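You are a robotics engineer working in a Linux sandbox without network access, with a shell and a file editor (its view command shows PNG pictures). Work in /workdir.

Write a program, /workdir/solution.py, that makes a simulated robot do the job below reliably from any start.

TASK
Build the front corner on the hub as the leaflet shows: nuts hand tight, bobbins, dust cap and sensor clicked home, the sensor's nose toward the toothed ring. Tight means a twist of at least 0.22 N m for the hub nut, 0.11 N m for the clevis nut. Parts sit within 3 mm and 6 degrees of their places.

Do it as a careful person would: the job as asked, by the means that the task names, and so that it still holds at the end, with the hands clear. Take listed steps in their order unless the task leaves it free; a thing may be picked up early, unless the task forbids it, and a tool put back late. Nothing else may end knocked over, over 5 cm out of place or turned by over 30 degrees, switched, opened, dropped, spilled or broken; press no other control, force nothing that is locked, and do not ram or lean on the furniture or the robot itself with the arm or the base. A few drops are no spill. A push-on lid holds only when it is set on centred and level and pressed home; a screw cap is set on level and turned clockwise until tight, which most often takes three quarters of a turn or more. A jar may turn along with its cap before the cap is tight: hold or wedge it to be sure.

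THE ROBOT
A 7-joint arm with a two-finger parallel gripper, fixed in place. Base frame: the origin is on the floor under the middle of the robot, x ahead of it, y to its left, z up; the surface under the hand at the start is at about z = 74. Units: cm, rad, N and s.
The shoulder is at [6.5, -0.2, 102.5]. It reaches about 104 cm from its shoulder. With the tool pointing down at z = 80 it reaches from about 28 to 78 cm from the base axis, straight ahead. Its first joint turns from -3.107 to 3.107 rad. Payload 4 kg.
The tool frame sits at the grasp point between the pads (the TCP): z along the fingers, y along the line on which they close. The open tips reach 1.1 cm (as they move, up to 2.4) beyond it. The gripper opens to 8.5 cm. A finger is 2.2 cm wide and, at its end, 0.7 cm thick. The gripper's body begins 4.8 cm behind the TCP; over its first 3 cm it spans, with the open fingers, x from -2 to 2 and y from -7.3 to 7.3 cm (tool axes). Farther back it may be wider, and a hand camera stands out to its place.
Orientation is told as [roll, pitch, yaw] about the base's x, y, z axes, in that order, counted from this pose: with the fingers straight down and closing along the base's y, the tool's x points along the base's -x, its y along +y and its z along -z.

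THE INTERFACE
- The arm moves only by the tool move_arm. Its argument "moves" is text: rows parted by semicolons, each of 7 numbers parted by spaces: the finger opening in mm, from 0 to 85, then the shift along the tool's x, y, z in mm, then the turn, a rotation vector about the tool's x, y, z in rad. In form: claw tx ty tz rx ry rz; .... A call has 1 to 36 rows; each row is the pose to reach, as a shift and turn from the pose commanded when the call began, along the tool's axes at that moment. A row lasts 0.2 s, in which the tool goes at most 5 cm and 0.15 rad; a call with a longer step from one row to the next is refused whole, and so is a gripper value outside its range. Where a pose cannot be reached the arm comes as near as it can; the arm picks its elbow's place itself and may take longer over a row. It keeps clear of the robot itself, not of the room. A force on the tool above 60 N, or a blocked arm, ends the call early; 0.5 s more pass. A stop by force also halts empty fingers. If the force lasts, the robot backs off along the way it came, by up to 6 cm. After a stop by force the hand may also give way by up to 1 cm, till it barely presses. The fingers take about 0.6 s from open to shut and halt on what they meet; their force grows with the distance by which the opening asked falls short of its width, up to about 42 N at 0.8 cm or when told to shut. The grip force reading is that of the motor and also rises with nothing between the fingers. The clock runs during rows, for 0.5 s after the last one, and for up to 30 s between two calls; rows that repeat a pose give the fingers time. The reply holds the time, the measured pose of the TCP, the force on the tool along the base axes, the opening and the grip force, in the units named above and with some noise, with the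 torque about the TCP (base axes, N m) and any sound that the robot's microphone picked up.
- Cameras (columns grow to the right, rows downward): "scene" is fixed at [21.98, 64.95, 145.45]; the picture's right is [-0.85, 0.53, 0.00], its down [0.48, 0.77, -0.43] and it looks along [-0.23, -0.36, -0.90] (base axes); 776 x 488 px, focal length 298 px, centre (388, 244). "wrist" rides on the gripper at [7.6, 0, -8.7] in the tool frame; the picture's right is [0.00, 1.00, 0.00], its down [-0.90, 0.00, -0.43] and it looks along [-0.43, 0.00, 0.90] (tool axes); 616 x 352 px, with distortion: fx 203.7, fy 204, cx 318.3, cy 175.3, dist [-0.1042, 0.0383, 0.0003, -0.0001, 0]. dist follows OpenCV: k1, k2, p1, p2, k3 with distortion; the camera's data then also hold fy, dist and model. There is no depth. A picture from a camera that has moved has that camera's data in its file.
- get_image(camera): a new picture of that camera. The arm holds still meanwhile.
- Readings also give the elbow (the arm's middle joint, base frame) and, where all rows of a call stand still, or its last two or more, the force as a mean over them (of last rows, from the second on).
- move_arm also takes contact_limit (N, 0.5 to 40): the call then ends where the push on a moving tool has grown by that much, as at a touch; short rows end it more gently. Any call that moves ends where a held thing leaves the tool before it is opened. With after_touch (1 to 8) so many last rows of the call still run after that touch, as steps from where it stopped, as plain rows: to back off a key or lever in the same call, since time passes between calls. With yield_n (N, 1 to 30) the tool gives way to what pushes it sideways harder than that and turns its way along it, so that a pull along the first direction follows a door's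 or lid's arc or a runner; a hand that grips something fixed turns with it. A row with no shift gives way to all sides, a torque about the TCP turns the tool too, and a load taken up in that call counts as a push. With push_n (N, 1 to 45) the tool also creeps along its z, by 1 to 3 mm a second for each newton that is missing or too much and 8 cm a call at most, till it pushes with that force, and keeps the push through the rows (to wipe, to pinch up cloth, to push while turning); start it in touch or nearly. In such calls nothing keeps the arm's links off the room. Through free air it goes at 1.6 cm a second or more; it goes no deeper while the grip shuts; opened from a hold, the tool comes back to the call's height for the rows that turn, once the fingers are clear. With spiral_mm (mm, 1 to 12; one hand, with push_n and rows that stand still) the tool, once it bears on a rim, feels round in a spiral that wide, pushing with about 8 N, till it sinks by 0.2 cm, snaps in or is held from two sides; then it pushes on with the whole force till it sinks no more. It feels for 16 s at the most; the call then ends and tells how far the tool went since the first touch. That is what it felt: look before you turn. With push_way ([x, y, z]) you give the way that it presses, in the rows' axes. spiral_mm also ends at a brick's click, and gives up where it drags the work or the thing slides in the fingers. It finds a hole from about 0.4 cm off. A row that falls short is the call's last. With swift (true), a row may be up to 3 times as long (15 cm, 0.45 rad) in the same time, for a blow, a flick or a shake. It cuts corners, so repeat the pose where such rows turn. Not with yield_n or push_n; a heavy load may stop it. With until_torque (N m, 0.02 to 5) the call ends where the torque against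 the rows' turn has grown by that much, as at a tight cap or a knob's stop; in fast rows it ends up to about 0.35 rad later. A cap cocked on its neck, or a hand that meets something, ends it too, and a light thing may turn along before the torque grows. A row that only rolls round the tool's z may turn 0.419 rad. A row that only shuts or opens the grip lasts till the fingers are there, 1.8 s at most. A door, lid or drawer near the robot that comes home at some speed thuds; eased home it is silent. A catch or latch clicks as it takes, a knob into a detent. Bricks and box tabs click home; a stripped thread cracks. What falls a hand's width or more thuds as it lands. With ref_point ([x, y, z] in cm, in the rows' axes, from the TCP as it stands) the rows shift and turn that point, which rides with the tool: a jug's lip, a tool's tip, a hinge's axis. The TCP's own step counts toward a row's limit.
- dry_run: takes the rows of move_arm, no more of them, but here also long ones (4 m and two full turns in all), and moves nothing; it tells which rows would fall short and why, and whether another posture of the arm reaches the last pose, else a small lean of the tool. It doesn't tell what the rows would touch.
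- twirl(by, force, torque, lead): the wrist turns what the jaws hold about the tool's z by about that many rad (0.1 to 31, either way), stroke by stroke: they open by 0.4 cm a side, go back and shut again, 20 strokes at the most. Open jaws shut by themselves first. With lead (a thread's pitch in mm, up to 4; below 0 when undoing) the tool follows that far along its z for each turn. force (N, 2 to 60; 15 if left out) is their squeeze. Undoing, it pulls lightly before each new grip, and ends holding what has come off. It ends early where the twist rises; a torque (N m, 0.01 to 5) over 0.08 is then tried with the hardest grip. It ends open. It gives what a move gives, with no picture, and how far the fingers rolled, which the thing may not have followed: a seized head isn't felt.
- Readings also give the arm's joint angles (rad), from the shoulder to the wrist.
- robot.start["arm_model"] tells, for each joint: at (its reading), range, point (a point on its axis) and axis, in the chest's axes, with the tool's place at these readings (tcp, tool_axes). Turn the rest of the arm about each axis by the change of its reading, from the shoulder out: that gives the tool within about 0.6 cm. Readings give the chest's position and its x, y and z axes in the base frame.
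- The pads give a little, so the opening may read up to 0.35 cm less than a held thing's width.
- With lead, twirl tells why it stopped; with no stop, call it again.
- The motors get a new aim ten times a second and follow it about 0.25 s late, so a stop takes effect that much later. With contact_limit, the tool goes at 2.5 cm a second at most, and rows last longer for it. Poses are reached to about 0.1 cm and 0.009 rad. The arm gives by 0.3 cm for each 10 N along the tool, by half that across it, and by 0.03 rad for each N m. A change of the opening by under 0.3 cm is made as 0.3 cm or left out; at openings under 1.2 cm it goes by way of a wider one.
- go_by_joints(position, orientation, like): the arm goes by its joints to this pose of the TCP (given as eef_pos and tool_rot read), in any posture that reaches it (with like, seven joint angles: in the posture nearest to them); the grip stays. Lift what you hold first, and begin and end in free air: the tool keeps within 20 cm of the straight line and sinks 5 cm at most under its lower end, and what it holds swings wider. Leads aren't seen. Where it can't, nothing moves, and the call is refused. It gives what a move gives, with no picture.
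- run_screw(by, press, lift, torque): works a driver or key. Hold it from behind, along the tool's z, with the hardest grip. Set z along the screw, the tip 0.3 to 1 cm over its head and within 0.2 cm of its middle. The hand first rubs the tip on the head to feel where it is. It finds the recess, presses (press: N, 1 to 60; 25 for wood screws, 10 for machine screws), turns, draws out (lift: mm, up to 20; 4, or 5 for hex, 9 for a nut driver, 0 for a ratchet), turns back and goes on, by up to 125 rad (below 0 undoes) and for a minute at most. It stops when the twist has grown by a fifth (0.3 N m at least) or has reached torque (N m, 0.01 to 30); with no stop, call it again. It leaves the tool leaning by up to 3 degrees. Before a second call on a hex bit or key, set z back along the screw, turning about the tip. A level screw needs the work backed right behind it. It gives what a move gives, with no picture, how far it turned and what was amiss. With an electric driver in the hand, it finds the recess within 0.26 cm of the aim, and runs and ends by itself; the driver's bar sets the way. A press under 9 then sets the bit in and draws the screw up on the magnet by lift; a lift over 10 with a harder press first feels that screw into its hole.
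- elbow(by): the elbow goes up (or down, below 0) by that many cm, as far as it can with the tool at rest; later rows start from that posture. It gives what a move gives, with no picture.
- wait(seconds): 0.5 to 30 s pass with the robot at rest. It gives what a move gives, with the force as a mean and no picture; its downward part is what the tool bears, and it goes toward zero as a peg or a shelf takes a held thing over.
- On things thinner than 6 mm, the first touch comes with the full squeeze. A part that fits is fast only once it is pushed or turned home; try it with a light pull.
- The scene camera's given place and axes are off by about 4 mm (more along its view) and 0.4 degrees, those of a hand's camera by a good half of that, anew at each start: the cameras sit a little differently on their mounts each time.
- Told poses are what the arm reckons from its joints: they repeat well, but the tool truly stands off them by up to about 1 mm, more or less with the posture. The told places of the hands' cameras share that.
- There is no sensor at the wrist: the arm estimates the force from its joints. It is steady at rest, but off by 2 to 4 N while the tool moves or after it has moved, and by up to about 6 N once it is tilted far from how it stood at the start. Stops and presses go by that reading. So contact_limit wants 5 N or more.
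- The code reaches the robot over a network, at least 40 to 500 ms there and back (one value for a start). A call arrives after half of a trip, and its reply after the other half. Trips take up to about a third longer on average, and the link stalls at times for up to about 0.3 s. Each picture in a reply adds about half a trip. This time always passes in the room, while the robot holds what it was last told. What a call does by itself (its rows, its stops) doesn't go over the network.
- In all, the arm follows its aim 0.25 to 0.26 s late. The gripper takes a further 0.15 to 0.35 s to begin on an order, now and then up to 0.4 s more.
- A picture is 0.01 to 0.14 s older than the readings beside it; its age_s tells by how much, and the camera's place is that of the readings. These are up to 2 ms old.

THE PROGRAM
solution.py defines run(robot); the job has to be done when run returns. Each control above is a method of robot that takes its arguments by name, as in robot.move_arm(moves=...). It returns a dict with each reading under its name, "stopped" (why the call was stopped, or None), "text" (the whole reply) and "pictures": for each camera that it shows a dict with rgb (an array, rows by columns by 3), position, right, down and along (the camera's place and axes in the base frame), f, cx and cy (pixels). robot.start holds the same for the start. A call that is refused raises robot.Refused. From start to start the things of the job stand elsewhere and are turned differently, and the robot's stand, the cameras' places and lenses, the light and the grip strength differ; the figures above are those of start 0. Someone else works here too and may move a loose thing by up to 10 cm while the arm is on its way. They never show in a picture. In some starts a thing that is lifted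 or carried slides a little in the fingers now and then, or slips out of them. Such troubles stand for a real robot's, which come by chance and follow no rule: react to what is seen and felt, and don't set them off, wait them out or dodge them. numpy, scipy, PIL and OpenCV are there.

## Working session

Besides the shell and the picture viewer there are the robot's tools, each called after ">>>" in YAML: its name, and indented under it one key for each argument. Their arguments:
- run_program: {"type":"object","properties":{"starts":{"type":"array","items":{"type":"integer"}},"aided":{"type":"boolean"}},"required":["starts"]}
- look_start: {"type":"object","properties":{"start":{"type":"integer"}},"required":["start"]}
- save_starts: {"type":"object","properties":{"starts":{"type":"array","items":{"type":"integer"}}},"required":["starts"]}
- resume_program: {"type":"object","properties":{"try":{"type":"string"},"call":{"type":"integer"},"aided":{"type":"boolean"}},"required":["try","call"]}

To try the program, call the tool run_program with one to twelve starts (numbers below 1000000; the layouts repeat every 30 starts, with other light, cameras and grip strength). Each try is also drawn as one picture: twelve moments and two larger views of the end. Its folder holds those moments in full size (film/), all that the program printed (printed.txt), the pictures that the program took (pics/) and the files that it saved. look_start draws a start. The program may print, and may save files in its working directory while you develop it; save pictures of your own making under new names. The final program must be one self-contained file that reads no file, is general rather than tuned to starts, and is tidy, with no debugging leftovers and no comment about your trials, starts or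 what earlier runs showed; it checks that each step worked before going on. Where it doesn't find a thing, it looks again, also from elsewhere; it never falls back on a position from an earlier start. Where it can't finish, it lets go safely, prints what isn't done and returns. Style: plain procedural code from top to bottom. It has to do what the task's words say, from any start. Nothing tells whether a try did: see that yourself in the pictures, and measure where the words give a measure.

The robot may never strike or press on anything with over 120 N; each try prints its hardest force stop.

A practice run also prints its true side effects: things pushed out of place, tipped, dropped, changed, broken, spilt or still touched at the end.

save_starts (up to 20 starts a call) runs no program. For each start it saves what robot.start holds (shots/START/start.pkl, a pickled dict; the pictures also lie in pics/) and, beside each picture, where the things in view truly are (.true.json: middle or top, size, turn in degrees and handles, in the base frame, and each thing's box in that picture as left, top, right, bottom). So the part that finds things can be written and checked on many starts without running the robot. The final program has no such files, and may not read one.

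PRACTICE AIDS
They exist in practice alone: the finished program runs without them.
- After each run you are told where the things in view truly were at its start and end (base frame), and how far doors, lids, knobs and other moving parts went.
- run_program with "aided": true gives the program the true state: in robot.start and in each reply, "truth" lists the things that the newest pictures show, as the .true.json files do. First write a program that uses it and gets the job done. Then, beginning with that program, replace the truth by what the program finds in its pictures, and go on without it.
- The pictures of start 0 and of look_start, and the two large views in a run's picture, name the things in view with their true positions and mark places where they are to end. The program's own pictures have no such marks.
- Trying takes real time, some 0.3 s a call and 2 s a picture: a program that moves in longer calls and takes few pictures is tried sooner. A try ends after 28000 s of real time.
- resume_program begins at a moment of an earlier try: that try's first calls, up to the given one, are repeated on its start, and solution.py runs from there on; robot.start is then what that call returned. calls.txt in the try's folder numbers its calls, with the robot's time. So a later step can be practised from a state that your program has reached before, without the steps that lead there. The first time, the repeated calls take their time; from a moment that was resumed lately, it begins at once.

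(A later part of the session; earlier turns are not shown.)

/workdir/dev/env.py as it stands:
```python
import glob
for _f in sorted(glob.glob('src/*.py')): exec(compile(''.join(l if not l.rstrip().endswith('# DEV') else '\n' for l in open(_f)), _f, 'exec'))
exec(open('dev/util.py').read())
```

```bash
cd /workdir && cat src/80_place.py src/90_run.py
```

```text
# ---------------------------------------------------------------- fitting a part

PALM_OVER_SPINDLE = 88.0  # the TCP's least height over the bench while the spindle is between the fingers


def measure_base(job, step, view, hiding):
    """The pose of what the part is fitted to, as this very view shows it."""
    model = MODELS.get(step['base'], HUB)
    others = [thing for thing in job['fixtures'] if thing[0] is not model and thing[0] is not LEAFLET]
    seen, agreement = fit(model, job[step['base']], [view], (1, 1, 0.2, 0, 0, 0.01), 2.5, others + hiding)
    dbg('    base', round(agreement, 2), (twist_between(pose(), inv(job[step['base']]) @ seen) * [1, 1, 1, 1e3, 1e3, 1e3])[[0, 1, 2, 5]])  # DEV
    view['fits'].append((step['base'], seen))  # DEV
    return seen if agreement > 0.6 else job[step['base']]


def line_up(job, step):
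    """Brings the held part just above where it engages. Returns the tool pose that would seat it."""
    kind = step['kind']
    tightest = pose((110, 0, 13) if kind == 'upright' else (0, 0, 0))
    for turn in range(5):
        view = look(job)
        held = held_pose(job, kind, view)
        if held is None:
            raise Setback(f'the {kind} is not in the fingers as it was')
        if norm((held - job['held'])[:3, 3]) > 1.5 or norm(twist_between(job['held'], held)[3:5]) > 0.06:
            job['held'] = held
        seen = {**job, step['base']: measure_base(job, step, view, [(MODELS[kind], view['tool'] @ held)])}
        tool = min(seatings(seen, step, held), key=lambda T: norm(twist_between(job['tool'], T)[3:]))
        if (awkwardness(shifted(tool, (step['short'] + 5) * UP), job['opening'] + 4, job['fixtures']) >= IMPOSSIBLE
                or not reachable(shifted(tool, step['entry'] * UP))):
            raise Setback(f'the {kind} cannot be fitted the way it is held')
        if kind == 'brake disc':
            tips = flat(z=held[2, 3])  # leaning outward keeps the hand's knuckle off the spindle
            tool = tool @ tips @ pose(turn=(-0.02 * np.sign(held[1, 3]), 0, 0)) @ inv(tips)
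        goal = shifted(tool, (step['entry'] + 3) * UP)
        miss = twist_between(goal @ held @ tightest, job['tool'] @ held @ tightest)
        dbg('    off', miss * [1, 1, 1, 1e3, 1e3, 1e3])  # DEV
        if norm(miss[:2]) < 0.4 + 0.1 * turn and abs(miss[2]) < 1.5 and norm(miss[3:]) < 0.02:
            break
        if settle(job, goal, held @ tightest) and norm(miss[3:]) < 0.03 and kind != 'brake disc':
            break
    return tool, held


def slide_on(job, step, tool, feeling):
    """Lowers the lined-up part, if need be feeling for the way in. Tells whether it went on."""
    floor = job['bench'] + PALM_OVER_SPINDLE * (step['kind'] != 'bobbin')
    enough = max(tool[2, 3] + step['short'], floor)
    spare = 2.5 if step['kind'] in CLICKING else 1.5
    for limit in (6, 10):
        if job['tool'][2, 3] > enough + spare:
            lower(job, job['aim'][2, 3] - max(enough - 4, floor), limit)
            dbg('    left', round(job['tool'][2, 3] - enough, 1))  # DEV
    if feeling and job['tool'][2, 3] > enough + spare:
        send(job, [job['aim']] * 4, push_n=8, spiral_mm=3)
        dbg('    left', round(job['tool'][2, 3] - enough, 1))  # DEV
        send(job, [job['tool']] * 2)
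        if job['tool'][2, 3] > enough + spare:
            return slide_on(job, step, tool, False)
    return job['tool'][2, 3] < enough + spare


def put_on(job, step):
    """Brings the held part onto its seat, or as far as it goes without a push or a turn. Returns the seat."""
    kind = step['kind']
    travel(job, shifted(plan_seating(job, step, job['held'])[1], (step['entry'] + 18) * UP))
    job['clicked'] = False
    for attempt in range(4):
        tool, held = line_up(job, step)
        if kind == 'brake disc' or slide_on(job, step, tool, attempt > 0):
            return tool @ held
        move(job, shifted(job['tool'], (tool - job['tool'])[2, 3] * UP + (step['entry'] + 15) * UP), step=8)
    raise Setback(f'the {kind} does not go on')


def push_down(job, seat):
    """Runs the fingertips down both sides of the spindle: the seal ring may hang there, cocked about its grip."""
    turn = wrist_turn(job['aim'])
    tool = hand_at(seat[:3, 3] + 110 * UP, yaw_of(job['aim']) - np.copysign(PI / 2, turn))
    job['claw'] = 35
    move(job, shifted(tool, 4 * UP), tool)
    lower(job, 52, 15)
    dbg('    left', round(job['tool'][2, 3] - tool[2, 3] + 52, 1))  # DEV
    move(job, tool, step=20)


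def click_home(job, step, seat):
    """Presses on the part's top with shut fingers until it clicks."""
    kind = step['kind']
    tool = hand_at(seat[:3, 3] + (MODELS[kind]['height'] + tip_reach(0)) * UP, yaw_of(job['aim']))
    set_claw(job, 0)
    move(job, shifted(tool, 6 * UP), step=10)
    lower(job, 10)
    dbg('    top at', round(job['tool'][2, 3] - tool[2, 3], 1))  # DEV
    if abs(job['tool'][2, 3] - tool[2, 3] - 1) < 3:
        for force in (20, 33, 45):
            if force == 20 or not job['clicked']:
                send(job, [job['aim']] * 6, push_n=force)
        for _ in range(3):
            if not job['clicked']:
                send(job, [shifted(job['aim'], -2 * UP)] * 3)
    dbg('    top at', round(job['tool'][2, 3] - tool[2, 3], 1))  # DEV
    move(job, shifted(tool, 10 * UP), step=15)
    if not job['clicked']:
        raise Setback(f'the {kind} did not click')


def screw_down(job, step, seat, left):
    """Runs the nut down by what is left of its thread and tightens it, with less to spare if the fingers slip."""
    kind = step['kind']
    (pitch, tight), (width, tips, _) = THREADS[kind], GRIPS[kind]
    set_claw(job, width + 8)
    job['held'] = None
    for _ in range(8):
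        tool = hand_at(seat[:3, 3] + (max(left, 0) + tips + tip_reach(width)) * UP, yaw_of(job['tool']))
        send(job, [shifted(tool, 3 * UP)] * 2 + [tool] * 3)
        torque = tight * (2.05 if left > -1 else 1.45)
        reply = note(job, job['robot'].twirl(by=10 * PI / 3, force=15, torque=torque, lead=pitch))
        job['claw'], left = job['opening'], left - reply['fingers rolled'] * pitch / (2 * PI)
        dbg('    left', round(left, 2))  # DEV
        if reply['stopped']:
            break
    job['claw'] = width + 20
    send(job, [job['aim']] * 3 + [shifted(job['aim'], rise * UP) for rise in (8, 20, 50, 90)])
    take_posture(job, hand_at(job['aim'][:3, 3], bearing_of(seat[:3, 3])))
    if 'torque asked' not in (reply['stopped'] or ''):
        raise Setback(f'the {kind} did not come tight')


def misfit(job, step, T):
    """By how much a part is off its seat, as a share of what is allowed. The next part presses a seal or bearing down."""
    kind, off = step['kind'], inv(job[step['base']] @ step['seat']) @ T
    angle = max(np.arccos(min(off[2, 2], 1)), abs(yaw_of(off)) * (kind == 'sensor'))
    height = 8.5 if kind in ('seal ring', 'bearing') else 3.5 if kind in CLICKING else 2.5
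    return max(norm(off[:2, 3]) / 2.5, abs(off[2, 3]) / height, angle / 0.08)


def inspect(job, step, expected):
    """Looks whether the part sits on its seat. Returns its pose."""
    kind = step['kind']
    job['claw'] = 85 if kind == 'brake disc' else max(job['claw'], 45)
    move(job, shifted(job['aim'], (max(expected[2, 3] + 85, job['bench'] + 165) - job['aim'][2, 3]) * UP))
    for closely in (False, True):
        views = look_around(job, expected[:3, 3], MODELS[kind]['reach']) if closely else [look(job)]
        seen = over_seat(job, kind, expected, views, (0, 4, 8))
        if seen is not None and misfit(job, step, seen) < 1:
            return seen
    raise Setback(f'the {kind} does not sit on its seat')


# ---------------------------------------------------------------- the job

def prepare(job):
    """Measures the hub and the camera, and finds the parts."""
    views = circle_hub(job)
    calibrate(job, views)
    job['fixtures'] = [(HUB, job['hub'])]
    bench_views = survey(job)
    calibrate(job, views + bench_views)
    job['fixtures'] = [(HUB, job['hub'])] + spot_leaflet(job, bench_views[3:])
    take_stock(job, bench_views, [step['kind'] for step in STEPS], 0.25)


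def find_part(job, step):
    """A part for this step. One that is missing from the list comes first: it may lie in the way."""
    kind = step['kind']
    needed, listed = (sum(thing['kind'] == kind for thing in job[which]) for which in ('to do', 'loose'))
    T = search(job, step) if listed < needed else None
    if T is not None:
        return dict(kind=kind, pose=T, listed=False)
    for index, part in enumerate(job['loose']):
        if part['kind'] == kind:
            return job['loose'].pop(index)
    raise Setback(f'no {kind} is to be seen')


def bring(job, step):
    """Gets a part onto its seat, short of a push or a turn. Returns the seat and the part's height over it."""
    kind = step['kind']
    for _ in range(5):
        part = find_part(job, step)
        left = (part['pose'] - job[step['base']] @ step['seat'])[2, 3]
        seat = flat(*(part['pose'][:3, 3] - left * UP), yaw_of(part['pose']))
        if misfit(job, step, shifted(part['pose'], -np.clip(left, 0, step['short']) * (kind in THREADS) * UP)) < 1:
            job['claw'] = min(GRIPS[kind][0] + 20, 85)
            travel(job, hand_at(part['pose'][:3, 3] + 80 * UP, bearing_of(seat[:3, 3])))
            return seat, left
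        if not take(job, part, step):
            retrieve(job, part)
        elif plan_seating(job, step, job['held'])[0] < IMPOSSIBLE:
            seat = put_on(job, step)
            if kind not in THREADS:
                let_go(job, kind)
            return seat, step['short']
        lay_down(job, kind)
    raise Setback(f'the {kind} does not stay upright')


def fit_part(job, step):
    kind = step['kind']
    seat, left = bring(job, step)
    if kind in THREADS:
        screw_down(job, step, seat, left)
    if kind == 'seal ring':
        push_down(job, job['hub'] @ step['seat'])
    if kind == 'sensor':
        inspect(job, step, seat)
    if kind in CLICKING:
        click_home(job, step, seat)
    seen = inspect(job, step, seat)
    job['fixtures'].append((MODELS[kind], seen))
    if kind == 'upright':
        job['upright'] = flat(*seen[:2, 3], seat[2, 3], yaw_of(seen))


def regroup(job):
    """After a setback: lays down a part that is still in the hand, or else draws the fingers out."""
    if job['held'] is not None and job['opening'] > 4:
        lay_down(job, job['taken']['kind'])
    else:
        job['held'] = None
        set_claw(job, job['opening'] + 8)
        move(job, job['tool'] @ flat(z=-30), step=10)


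def do_step(job, step):
    job['clicked'], job['grips tried'] = False, []
    for attempt in range(6):
        try:
            if attempt:
                regroup(job)
            return fit_part(job, step)
        except (Setback, job['robot'].Refused) as trouble:
            print(f'Setback: {trouble}.')
            dbg('SETBACK', trouble); look(job)  # DEV
            if attempt and 'to be seen' in str(trouble): break  # DEV
    raise Setback(f"the {step['kind']} could not be fitted")


def park(job):
    """Takes the open hand up and clear of the work."""
    for attempt in range(3):
        try:
            if attempt or job['to do']:
                regroup(job)
            job['claw'] = 85
            return travel(job, waiting_pose(job))
        except (Setback, job['robot'].Refused) as trouble:
            print(f'Setback: {trouble}.')


def run(robot):
    job = {'robot': robot, 'arm': robot.start['arm_model'], 'claw': 85, 'mount': pose(), 'camera shifts': [],
           'joint errors': np.zeros(7), 'to do': list(STEPS), 'fixtures': [], 'loose': [], 'rests': [],
           'surveys': 0, 'held': None, 'clicked': False}
    try:
        note(job, robot.start)
        prepare(job)
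        while job['to do']:
            if snap(job, str(len(STEPS) - len(job['to do'])) + ' ' + job['to do'][0]['kind']): break  # DEV
            do_step(job, job['to do'][0])
            job['to do'].pop(0)
    except (Setback, robot.Refused) as trouble:
        print(f'Stopped: {trouble}.')
    if job['fixtures']:
        park(job)
    print('Not fitted: ' + ', '.join(step['kind'] for step in job['to do']) if job['to do'] else 'All parts are fitted.')
```

```bash
cd /workdir && ./R 044_start82 | cut -c1-260 | tail -30; cat G P dev/f.py dev/m.py
```

```text
##### runs/044_start82
0 brake disc: h h =0.92(-0.5 -0.2 -1.2) yaw0.0 
1 bobbin: H0.86[-0.9 2.3 4 0] (0.88 0.5) L0.1 T1.7 snap T0.4 =1.0(-0.5 -0.0 -1.6) 
2 bobbin: H0.97[-1.6 1.9 18 6] (0.96 -0.6) L-0.1 T1.9 snap T0.5 =1.0(-0.2 -0.2 -2.0) 
3 bobbin: H0.89[-1.4 1.0 -28 -8] (0.89 -0.4) L-0.1 T1.6 snap T0.4 =1.0(-0.1 -0.0 -2.8) 
4 bobbin: H0.9[-1.1 1.9 18 5] (0.88 -0.3) L-0.4 T1.9 snap T0.3 =1.0(-0.0 -0.2 -1.9) 
5 bobbin: #127 !! the bobbin slipped out of the fingers #141 examine bobbin 0.82 at [-277 -121 20.] [-0.73 -0.48 0.49] over 10.1 #141 retrieve -0.7 tilt 0.0 wrist 1.48 width 19 H1.0[-2.5 -0.9 -190 -2] (0.78 -0.6) #149 lay tilt 1.25 wrist -1.41 [290 -75 -0.] 1.
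6 bobbin: H0.9[-1.4 1.9 13 11] (0.9 -0.4) L0.1 T1.7 snap T0.4 =0.99(-0.1 -0.4 -1.5) 
7 seal ring: H0.8[-0.4 4.0 16 -7] (0.44 0.8) #212 !! the seal ring slipped out of the fingers =0.87(-0.5 0.2 -0.6) lean0.034 L0.2 =0.94(0.7 -0.3 -0.7) 
8 bearing: h L-0.6 =1.0(0.1 -0.3 -1.7) 
9 spacer: h L0.0 =0.86(-0.2 0.4 0.9) 
10 upright: h L-0.3 =0.97(0.1 0.5 -0.2) 
11 bearing: h L-0.0 =1.0(0.0 -0.5 -1.1) 
12 toothed ring: h L0.0 =0.75(-0.0 0.4 -0.1) 
13 hub nut: h L-0.9 L3.8 L1.3 L0.41 =0.8(0.2 0.6 0.7) 
14 dust cap: h L3.2 L2.2 T1.0 snap T-0.5 =0.98(0.0 -0.0 -1.4) 
15 sensor: H0.88[-1.5 0.7 -56 -0] (0.88 0.4) h L-0.1 =0.91(1.1 0.2 -0.1) yaw0.004 T1.1 snap T0.0 =0.81(0.7 0.1 -1.3) yaw0.006 
16 shim: h L-1.1 =0.95(0.1 -0.4 -0.4) 
17 clevis: #393 !! the clevis slipped out of the fingers #407 examine clevis 1.05 at [ 311 -130 6.] [0 0 1.] over -0.2 H0.91[-1.0 1.7 0 4] (0.9 0.3) L-1.4 =0.98(-0.1 0.1 -1.5) 
18 clevis nut: H1.0[-1.6 0.8 -49 -19] (1.0 -0.4) H0.98[-1.8 1.0 -50 -14] (1.0 -0.5) L0.9 L4.53 L2.87 L1.2 L0.19 =0.96(1.0 0.4 2.9) =0.71(-0.6 1.1 -0.2) lean0.061 
19 clevis nut: H0.59[1.9 1.9 244 5] #461 !! the clevis nut is not in the fingers as it was h #464 lay tilt -0.0 wrist -0.0 [250 -95 -0.] 1.0 H0.9[-4.1 1.6 -66 5] (0.36 0.9) H0.95[-1.2 0.4 -73 -44] (0.96 0.1) H0.96[-1.1 0.3 -72 -19] (0.95 0.1) H0.94[-1.7 0.9 -8
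569 454 real 1605
#!/bin/bash
# G run_start firstcall lastcall [width]
awk -v a=$2 -v b=$3 '{ if (match($0,/^  #[0-9]+/)) t=substr($0,4,RLENGTH-3)+0; if (t>=a && t<=b && $0 !~ /picture/) print }' runs/$1/log.txt | sed 's/  */ /g; s/the commanded pose is now the measured one//' | cut -c1-${4:-190}
#!/bin/bash
# P run_start a b : picture numbers between calls
grep picture runs/$1/log.txt | awk -v a=$2 -v b=$3 '{n=substr($1,2)+0; if (n>=a && n<=b) printf "%s=%s:%s ", $1, $3, substr($4,1,8)} END {print ""}'
# python dev/f.py run cols idx... : fits drawn on the pictures
exec(open('dev/env.py').read())
import os; os.path.exists('view/a.jpg') and os.remove('view/a.jpg')
V = loadviews(sys.argv[1]); ims = []; cols = int(sys.argv[2]); W = 1800 // max(cols, 2)
for i in [int(a) for a in sys.argv[3:]] or [i for i, v in enumerate(V) if v['fits']]:
    v = V[i]; items = [(MODELS.get(k, HUB), T) for k, T in v['fits']]
    im = overlay(v, items, None if items else W / 500, (W, W * 2 // 3))
    cv2.putText(im, f"{i} {v['tag']}", (4, 14), 0, 0.45, (0, 255, 255), 1, cv2.LINE_AA); ims.append(im)
sheet(ims, cols)
# python dev/m.py cols scale run:idx[:x0,y0,x1,y1] ... : pictures of several runs
exec(open('dev/env.py').read())
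C={}; ims=[]; sc=float(sys.argv[2])
for a in sys.argv[3:]:
    r,i,*b=a.split(':'); C[r]=C.get(r) or pickle.load(open(rundir(r)+'/views.pkl','rb')); v=C[r][int(i)]
    im=cv2.imdecode(v['image'],-1)[:,:,::-1]; k=sc
    if b: x0,y0,x1,y1=map(int,b[0].split(',')); im=im[y0:y1,x0:x1]; k=min(616*sc/(x1-x0),352*sc/(y1-y0))
    im=cv2.resize(im,None,fx=k,fy=k,interpolation=cv2.INTER_CUBIC).copy()
    cv2.putText(im,f"{r} {i} {v['tag']}",(4,14),0,0.45,(0,255,255),1,cv2.LINE_AA); ims.append(im)
sheet(ims,int(sys.argv[1]))
```

```bash
cd /workdir && ./G 044_start82 453 510 170; ./P 044_start82 453 520
```

```text
 #453 t=1099 drive<travel p=31.4,13.7,188.2 w=0.19 F=0.4,-2.3,1.1 M=0.30,0.16,0.16 o=85.2 g=0 q=0.0,1.3,-0.0,1.2,0.2 hardest press of base, trunk or arm so far: 42 N | st
RES clevis nut 0.71 [-0.55 1.09 -0.18] lean 0.061 yaw -0.153 colour 0.87
== 19 clevis nut: resume at call 454 real 1605
 plan clevis nut 5.6 lean 0.0
 #455 t=1103 drive<travel p=397.9,-192.0,81.9 w=0.44 F=-1.8,-1.1,-0.5 M=0.03,-0.18,0.08 o=29.7 g=0 q=0.1,1.6,-0.1,0.8,0.5 hardest press of base, trunk or arm so far: 42 N
 close clevis nut [(1.04, array([0.03, 0.13, 0.05, 0. , 0. , 0.96])), (0.13, array([89.66, 83.91, 0.08, 0. , -0. , 1.01]))]
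 plan clevis nut 1.1 lean 0.0
 #457 t=1105 drive<move p=396.6,-193.0,61.7 w=0.35 F=0.1,-2.5,-0.5 M=0.27,0.04,0.11 o=29.7 g=0 q=0.2,1.7,-0.2,0.8,0.5 hardest press of base, trunk or arm so far: 42 N | s
 #458 t=1106 drive<move p=396.5,-193.2,48.7 w=0.35 F=-1.1,-3.4,1.1 M=0.45,-0.07,0.08 o=29.7 g=0 q=0.2,1.7,-0.2,0.7,0.5 hardest press of base, trunk or arm so far: 42 N | 
 #459 t=1108 lower<take p=396.5,-193.2,26.1 w=0.35 F=-0.2,-1.9,1.2 M=0.29,0.05,0.07 o=29.7 g=0 q=0.1,1.7,-0.2,0.7,0.5 hardest press of base, trunk or arm so far: 42 N | s
 miss [-0.21 -0.15 -0.55 -0.94 0.59 -2.58]
 #460 t=1109 set_claw<close_on p=396.5,-193.1,26.3 w=0.35 F=-0.4,-2.1,1.3 M=0.34,0.14,0.15 o=14.1 g=39 q=0.1,1.7,-0.2,0.7,0.5 hardest press of base, trunk or arm so far: 
 #461 t=1114 drive<travel p=-80.6,-23.1,165.6 w=-0.23 F=0.6,-0.8,-0.1 M=0.04,0.08,0.08 o=14.1 g=39 q=0.1,1.4,-0.0,1.1,-0.2 hardest press of base, trunk or arm so far: 42 
 held clevis nut 0.59 [ 1.95 -0.26 1.89 6.48 244.02 4.86] [ 2.19 -0.26 28.09]
SETBACK the clevis nut is not in the fingers as it was
 #464 t=1118 drive<travel p=250.7,-94.6,71.9 w=0.00 F=-0.9,-3.5,1.3 M=0.35,0.03,-0.00 o=14.1 g=39 q=0.2,1.7,-0.1,0.8,0.1 hardest press of base, trunk or arm so far: 42 N 
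 held clevis nut 0.95 [-0.88 -0.28 0.7 -2.5 -0.31 -2.13] [-0.64 -0.28 26.89]
 closely 0.95 [-0.37 -0.29 0.06 -0.36 1.62 -2.4 ]
NOTE lay tilt -0.0 wrist -0.0 [250. -95. -0.] 1.0
 #466 t=1121 drive<move p=250.4,-95.1,42.4 w=-0.00 F=-0.1,-2.1,-0.1 M=0.40,0.07,-0.04 o=14.1 g=39 q=0.2,1.7,-0.2,0.7,0.1 hardest press of base, trunk or arm so far: 42 N 
 #467 t=1122 lower<lay_down p=250.3,-94.5,26.2 w=-0.00 F=-0.1,-1.6,4.1 M=0.16,0.30,0.02 o=14.1 g=38 q=0.1,1.7,-0.2,0.7,0.1 hardest press of base, trunk or arm so far: 42 
 #468 t=1123 set_claw<let_go p=250.1,-94.7,25.2 w=-0.00 F=-0.4,-0.5,1.2 M=0.03,0.07,0.13 o=21.9 g=0 q=0.1,1.7,-0.2,0.7,0.1 hardest press of base, trunk or arm so far: 42 
 #469 t=1126 drive<move p=250.2,-94.9,53.2 w=-0.00 F=-0.0,-1.4,-0.3 M=0.16,0.12,0.05 o=21.9 g=0 q=0.2,1.7,-0.1,0.7,0.1 hardest press of base, trunk or arm so far: 42 N | 
 plan clevis nut 1.0 lean 0.0
 #470 t=1127 drive<travel p=250.3,-94.7,81.8 w=0.00 F=0.4,-0.9,0.6 M=-0.04,0.12,0.03 o=30.0 g=0 q=0.2,1.7,-0.1,0.8,0.1 hardest press of base, trunk or arm so far: 42 N | 
 close clevis nut [(1.23, array([-0.04, 0.17, 0.04, -0. , 0. , 0.01])), (0.22, array([-117.88, -60.6 , 0. , 0. , -0. , -0.55]))]
 plan clevis nut 1.0 lean 0.0
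 #472 t=1129 drive<move p=249.7,-94.9,61.4 w=0.01 F=-0.4,-1.7,0.2 M=0.18,0.05,0.05 o=30.0 g=0 q=0.1,1.7,-0.1,0.8,0.1 hardest press of base, trunk or arm so far: 42 N | st
 #473 t=1130 drive<move p=249.6,-95.1,48.8 w=0.01 F=-0.3,-1.1,0.8 M=0.21,0.02,0.14 o=30.0 g=0 q=0.1,1.7,-0.1,0.7,0.1 hardest press of base, trunk or arm so far: 42 N | st
 #474 t=1132 lower<take p=249.3,-94.8,26.1 w=0.01 F=-1.1,-1.9,1.8 M=0.25,-0.12,0.06 o=30.0 g=0 q=0.1,1.7,-0.2,0.7,0.1 hardest press of base, trunk or arm so far: 42 N | s
 miss [-0.54 0.38 -0.48 3.49 4.18 1.93]
 #475 t=1134 set_claw<close_on p=249.2,-94.9,26.1 w=0.01 F=-1.0,-1.8,2.0 M=0.25,-0.11,0.05 o=14.1 g=39 q=0.1,1.7,-0.2,0.7,0.1 hardest press of base, trunk or arm so far: 
 #476 t=1138 drive<travel p=-79.0,-20.6,166.7 w=-0.23 F=-0.4,-1.1,-1.1 M=0.20,0.06,0.13 o=14.1 g=39 q=0.0,1.4,-0.0,1.1,-0.2 hardest press of base, trunk or arm so far: 42
 held clevis nut 0.9 [ -4.12 -0.23 1.65 -3.86 -66.07 5.48] [-3.58 -0.23 27.71]
 closely 0.36 [ 0.93 0.05 -0.01 -0.04 -1.44 38.41]
 base 0.89 [-0.6 -0.16 -0.42 -2.55]
 off [ -0.98 -2.34 15.47 -43.46 50.84 -5.75]
 #478 t=1140 drive<move p=-80.4,-20.0,152.3 w=-0.23 F=-0.9,-1.8,-0.8 M=0.16,-0.02,0.06 o=14.1 g=39 q=0.0,1.5,-0.0,1.0,-0.2 hardest press of base, trunk or arm so far: 42 
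 miss [-0.09 0.29 0.83 0.5 0.04 -3.83]
 held clevis nut 0.95 [ -1.2 -0.04 0.41 -7.54 -73.49 -44.31] [-4.78 -0.27 28.13]
 closely 0.96 [ 0.07 -0.08 -0.07 -0.55 -3.67 -64.38]
 base 0.91 [-0.5 -0.21 -0.36 -2.89]
 off [-0.16 0.47 0.85 -5.32 -0.96 60.72]
 #480 t=1141 drive<move p=-79.4,-20.6,151.4 w=-0.29 F=-1.0,-1.8,-0.7 M=0.26,-0.08,0.17 o=14.1 g=38 q=0.1,1.5,-0.0,0.9,-0.3 hardest press of base, trunk or arm so far: 42 
 miss [ 0.07 -0.41 -0.05 3.23 0.14 2.21]
 held clevis nut 0.96 [ -1.09 -0.04 0.35 -7.43 -71.7 -19.41] [-4.67 -0.27 28.06]
 closely 0.95 [ 0.09 -0.09 -0.07 -0.39 -3.86 -32.83]
 base 0.86 [-0.61 -0.27 -0.29 -2.41]
 off [ 0.22 -0.39 -0.12 4.63 2.05 -29.73]
 #482 t=1143 drive<move p=-80.0,-20.0,151.5 w=-0.26 F=-0.7,-2.1,-0.4 M=0.13,0.09,0.07 o=14.1 g=39 q=0.0,1.5,-0.0,0.9,-0.2 hardest press of base, trunk or arm so far: 42 N
 miss [ 0.26 0.27 -0.02 -2.51 0.9 -1.15]
 held clevis nut 0.94 [ -1.69 -0.06 0.87 -4.25 -89.46 5.15] [-5.27 -0.29 28.58]
 closely 0.94 [ 0.05 -0.08 -0.07 -0.38 -4.12 -8.29]
 base 0.91 [-0.6 -0.12 -0.42 -2.55]
 off [ 0.13 0.13 0.11 -1.59 2.3 -25.49]
 #484 t=1144 drive<move p=-80.2,-20.0,151.5 w=-0.24 F=-0.7,-1.8,-0.9 M=0.20,0.04,0.12 o=14.1 g=39 q=0.0,1.5,-0.0,0.9,-0.2 hardest press of base, trunk or arm so far: 42 N
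 miss [-0.05 0.19 0.11 -1.63 2.26 1.5 ]
 #485 t=1146 lower<slide_on p=-80.4,-20.1,144.8 w=-0.24 F=-0.1,-2.6,0.5 M=0.33,-0.01,0.02 o=14.1 g=39 q=0.0,1.5,-0.0,0.9,-0.2 hardest press of base, trunk or arm so far: 
 left -0.8
 #486 t=1147 set_claw<screw_down p=-80.4,-20.1,144.6 w=-0.24 F=-0.5,-2.6,-0.5 M=0.33,-0.01,0.02 o=21.9 g=0 q=0.0,1.5,-0.0,0.9,-0.2 hardest press of base, trunk or arm so 
 #487 t=1149 screw_down<fit_part p=-80.3,-21.8,143.4 w=-0.24 F=-0.8,-1.2,0.2 M=0.17,-0.07,-0.04 o=21.9 g=0 q=0.0,1.4,-0.0,1.0,-0.2 hardest press of base, trunk or arm so 
 #488 t=1152 screw_down<fit_part p=-79.8,-21.6,149.0 w=-0.24 F=0.8,0.2,1.3 M=0.03,0.10,-0.04 o=0.0 g=30 q=0.0,1.4,-0.0,1.0,-0.2 hardest press of base, trunk or arm so far
 left 6.2
 #489 t=1154 screw_down<fit_part p=-79.9,-21.4,239.4 w=-0.24 F=0.6,-1.3,0.4 M=0.18,0.20,0.21 o=33.9 g=0 q=0.0,1.3,-0.0,1.3,-0.2 hardest press of base, trunk or arm so far
 #490 t=1156 take_posture<screw_down p=-80.0,-21.4,238.3 w=0.00 F=1.1,-0.1,-0.5 M=-0.11,0.25,0.15 o=33.9 g=0 q=-0.0,1.3,0.0,1.3,-0.0 hardest press of base, trunk or arm s
SETBACK the clevis nut did not come tight
 #492 t=1157 set_claw<regroup p=-80.2,-21.3,239.4 w=-0.00 F=1.1,-0.3,-0.6 M=0.07,0.24,0.04 o=42.0 g=0 q=-0.0,1.3,0.0,1.3,-0.0 hardest press of base, trunk or arm so far: 
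 #493 t=1160 drive<move p=-80.3,-21.1,269.8 w=-0.00 F=0.9,-2.5,-0.5 M=0.36,0.20,0.13 o=42.0 g=0 q=-0.0,1.2,0.0,1.4,-0.0 hardest press of base, trunk or arm so far: 42 N |
 #494 t=1162 drive<travel p=-175.9,-78.2,189.1 w=-0.21 F=0.9,-1.1,-0.0 M=-0.01,0.18,0.08 o=85.2 g=0 q=-0.0,1.5,0.0,1.1,-0.2 hardest press of base, trunk or arm so far: 42
 #496 t=1164 drive<travel p=-60.9,-101.5,188.6 w=-0.00 F=0.2,-3.0,-0.3 M=0.47,-0.03,0.06 o=85.2 g=0 q=-0.0,1.7,0.0,1.0,-0.0 hardest press of base, trunk or arm so far: 42
 #498 t=1166 drive<travel p=31.2,-28.5,188.8 w=0.21 F=-1.2,-2.9,-2.2 M=0.47,-0.00,0.01 o=85.2 g=0 q=-0.0,1.5,0.0,1.1,0.2 hardest press of base, trunk or arm so far: 42 N 
RES clevis nut 0.39 [-0.47 -0.35 -1.07] lean 0.038 yaw 0.27 colour 0.01
 #500 t=1169 drive<travel p=-223.4,-78.8,132.1 w=-0.29 F=1.0,-4.2,1.4 M=0.55,0.30,0.12 o=85.2 g=0 q=0.1,1.7,0.1,0.6,-0.4 hardest press of base, trunk or arm so far: 42 N 
 #502 t=1172 drive<travel p=-58.8,-111.5,131.8 w=0.00 F=-0.8,-2.0,1.0 M=0.15,0.08,0.01 o=85.2 g=0 q=-0.1,2.1,0.0,0.4,-0.0 hardest press of base, trunk or arm so far: 42 N
 #504 t=1174 drive<travel p=73.6,-8.6,161.9 w=0.29 F=0.5,-2.8,0.0 M=0.27,0.23,0.16 o=85.2 g=0 q=-0.1,1.7,-0.0,0.7,0.3 hardest press of base, trunk or arm so far: 42 N | s
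 #506 t=1179 drive<travel p=-186.8,-65.4,191.8 w=-0.21 F=0.6,-3.0,-0.2 M=0.59,0.20,0.06 o=85.2 g=0 q=-0.1,1.4,0.0,1.1,-0.2 hardest press of base, trunk or arm so far: 42 
 #508 t=1181 drive<travel p=-71.4,-86.0,192.9 w=-0.00 F=-2.3,-1.3,0.3 M=0.08,-0.08,-0.07 o=85.2 g=0 q=-0.1,1.6,0.0,1.1,-0.0 hardest press of base, trunk or arm so far: 42
 #510 t=1184 drive<travel p=20.0,-13.5,192.6 w=0.20 F=-2.6,-2.9,-0.7 M=0.48,-0.31,0.16 o=85.2 g=0 q=-0.1,1.4,0.0,1.2,0.2 hardest press of base, trunk or arm so far: 42 N 
#454=97:look_aro #456=98:look_clo #462=99:line_up< #463=100:do_step #465=101:lay_down #471=102:look_clo #477=103:line_up< #479=104:line_up< #481=105:line_up< #483=106:line_up< #491=107:do_step #495=108:look_aro #497=109:look_aro #499=110:look_aro #501=111:look_aro #503=112:look_aro #505=113:look_aro #507=114:look_aro #509=115:look_aro #511=116:look_aro 
```

```bash
cd /workdir && python3 dev/m.py 3 1 044_start82:99:270,190,370,280 044_start82:101:270,190,370,280 044_start82:103:270,190,370,280 044_start82:104:270,190,370,280 044_start82:106:270,190,370,280 044_start82:107
```

```text
(no output)
```

View /workdir/view/a.jpg

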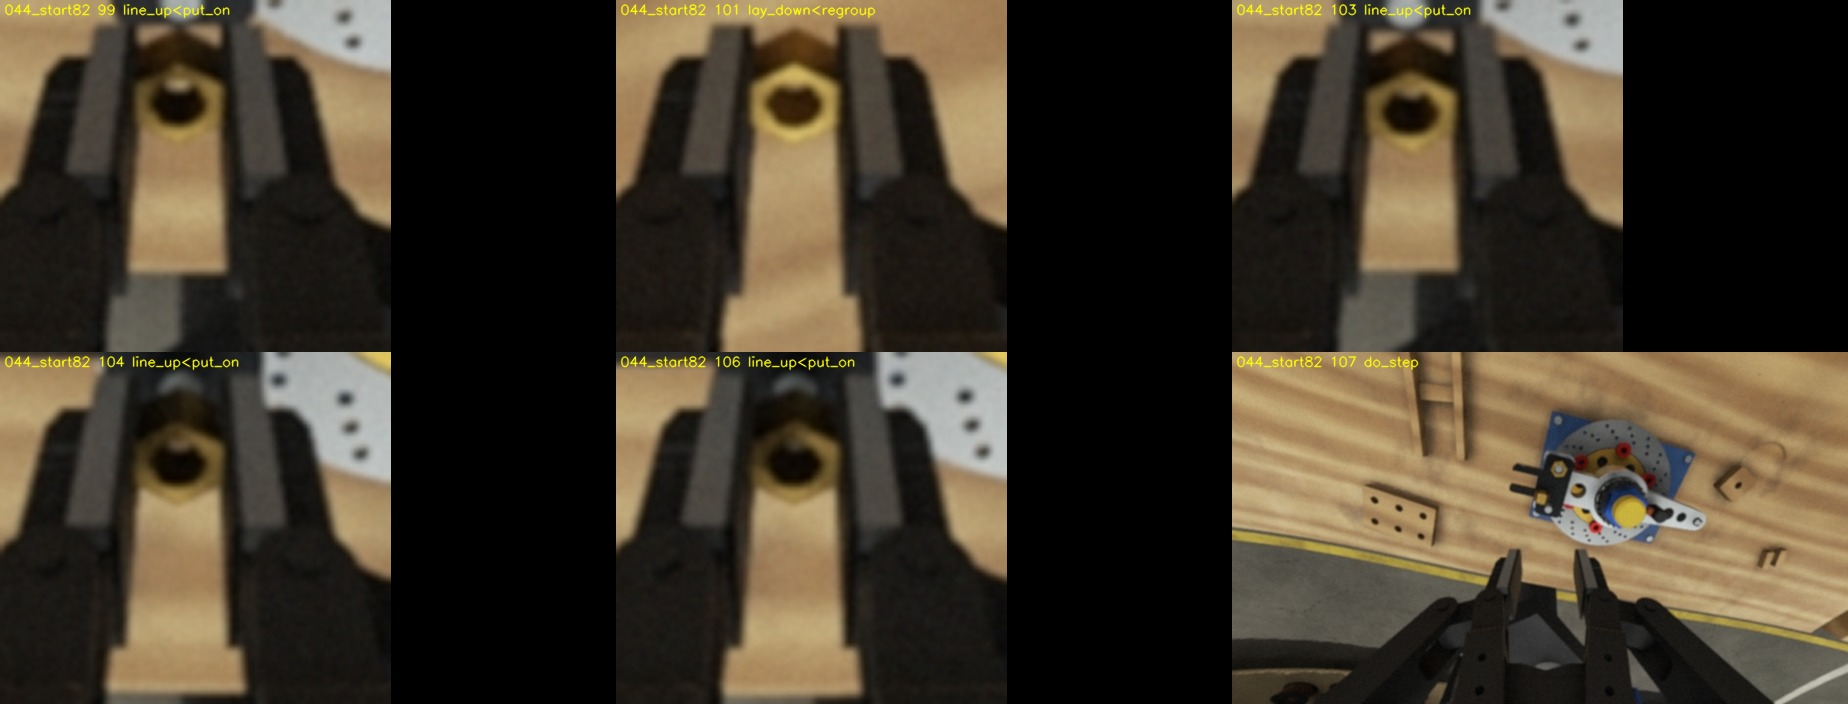

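```bash
cd /workdir && ./R 044_start63 | cut -c1-700 | grep -A0 "^7 \|^15 "; ./P 044_start63 150 260; python3 dev/m.py 3 1 044_start63:34 044_start63:35 044_start63:36 044_start63:43 044_start63:44 044_start63:45
```

```text
7 seal ring: H0.39[-9.1 -1.1 363 -103] #175 !! the seal ring is not in the fingers as it was H0.27[-11.9 2.8 329 -14] #178 lay tilt 0.0 wrist 0.0 [-225 -70 -1.] 1.0 #194 examine seal ring 1.17 at [-185 -109 3.] [0 0 1.] over 0.3 H0.82[0.3 -1.2 29 44] (0.8 -0.3) H0.77[0.4 -1.1 20 -16] (0.76 -0.2) H0.8[0.2 -0.9 13 8] (0.74 -0.2) H0.82[0.3 -1.1 23 -16] (0.78 -0.2) H0.79[0.2 -0.8 14 1] (0.75 -0.2) L-4.0 L0.1 =0.92(0.2 0.4 -1.1) 
--
15 sensor: H0.93[-1.4 0.1 -41 117] (0.96 -0.8) h h L-0.6 =0.91c0.03(-1.2 0.0 -1.4) yaw0.39 =0.88(-0.3 -0.2 1.2) yaw-0.175 #366 !! the sensor does not sit on its seat #381 examine sensor 0.82 at [ 45 1 104.] [0 0 1.] over 85.8 h h L-1.2 =0.89(0.7 0.2 -0.3) yaw-0.002 T1.2 snap T0.0 =0.82(0.4 0.3 -1.4) yaw-0.004 
#155=33:line_up< #168=34:inspect< #170=35:look_clo #176=36:line_up< #177=37:do_step #179=38:lay_down #185=39:look_aro #187=40:look_aro #189=41:look_aro #191=42:look_aro #193=43:look_aro #195=44:look_aro #202=45:line_up< #206=46:line_up< #208=47:line_up< #210=48:line_up< #212=49:line_up< #221=50:inspect< #223=51:look_clo #229=52:line_up< #236=53:inspect< #238=54:look_clo #244=55:line_up< #246=56:line_up< #251=57:inspect< #253=58:look_clo #259=59:line_up< 
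```

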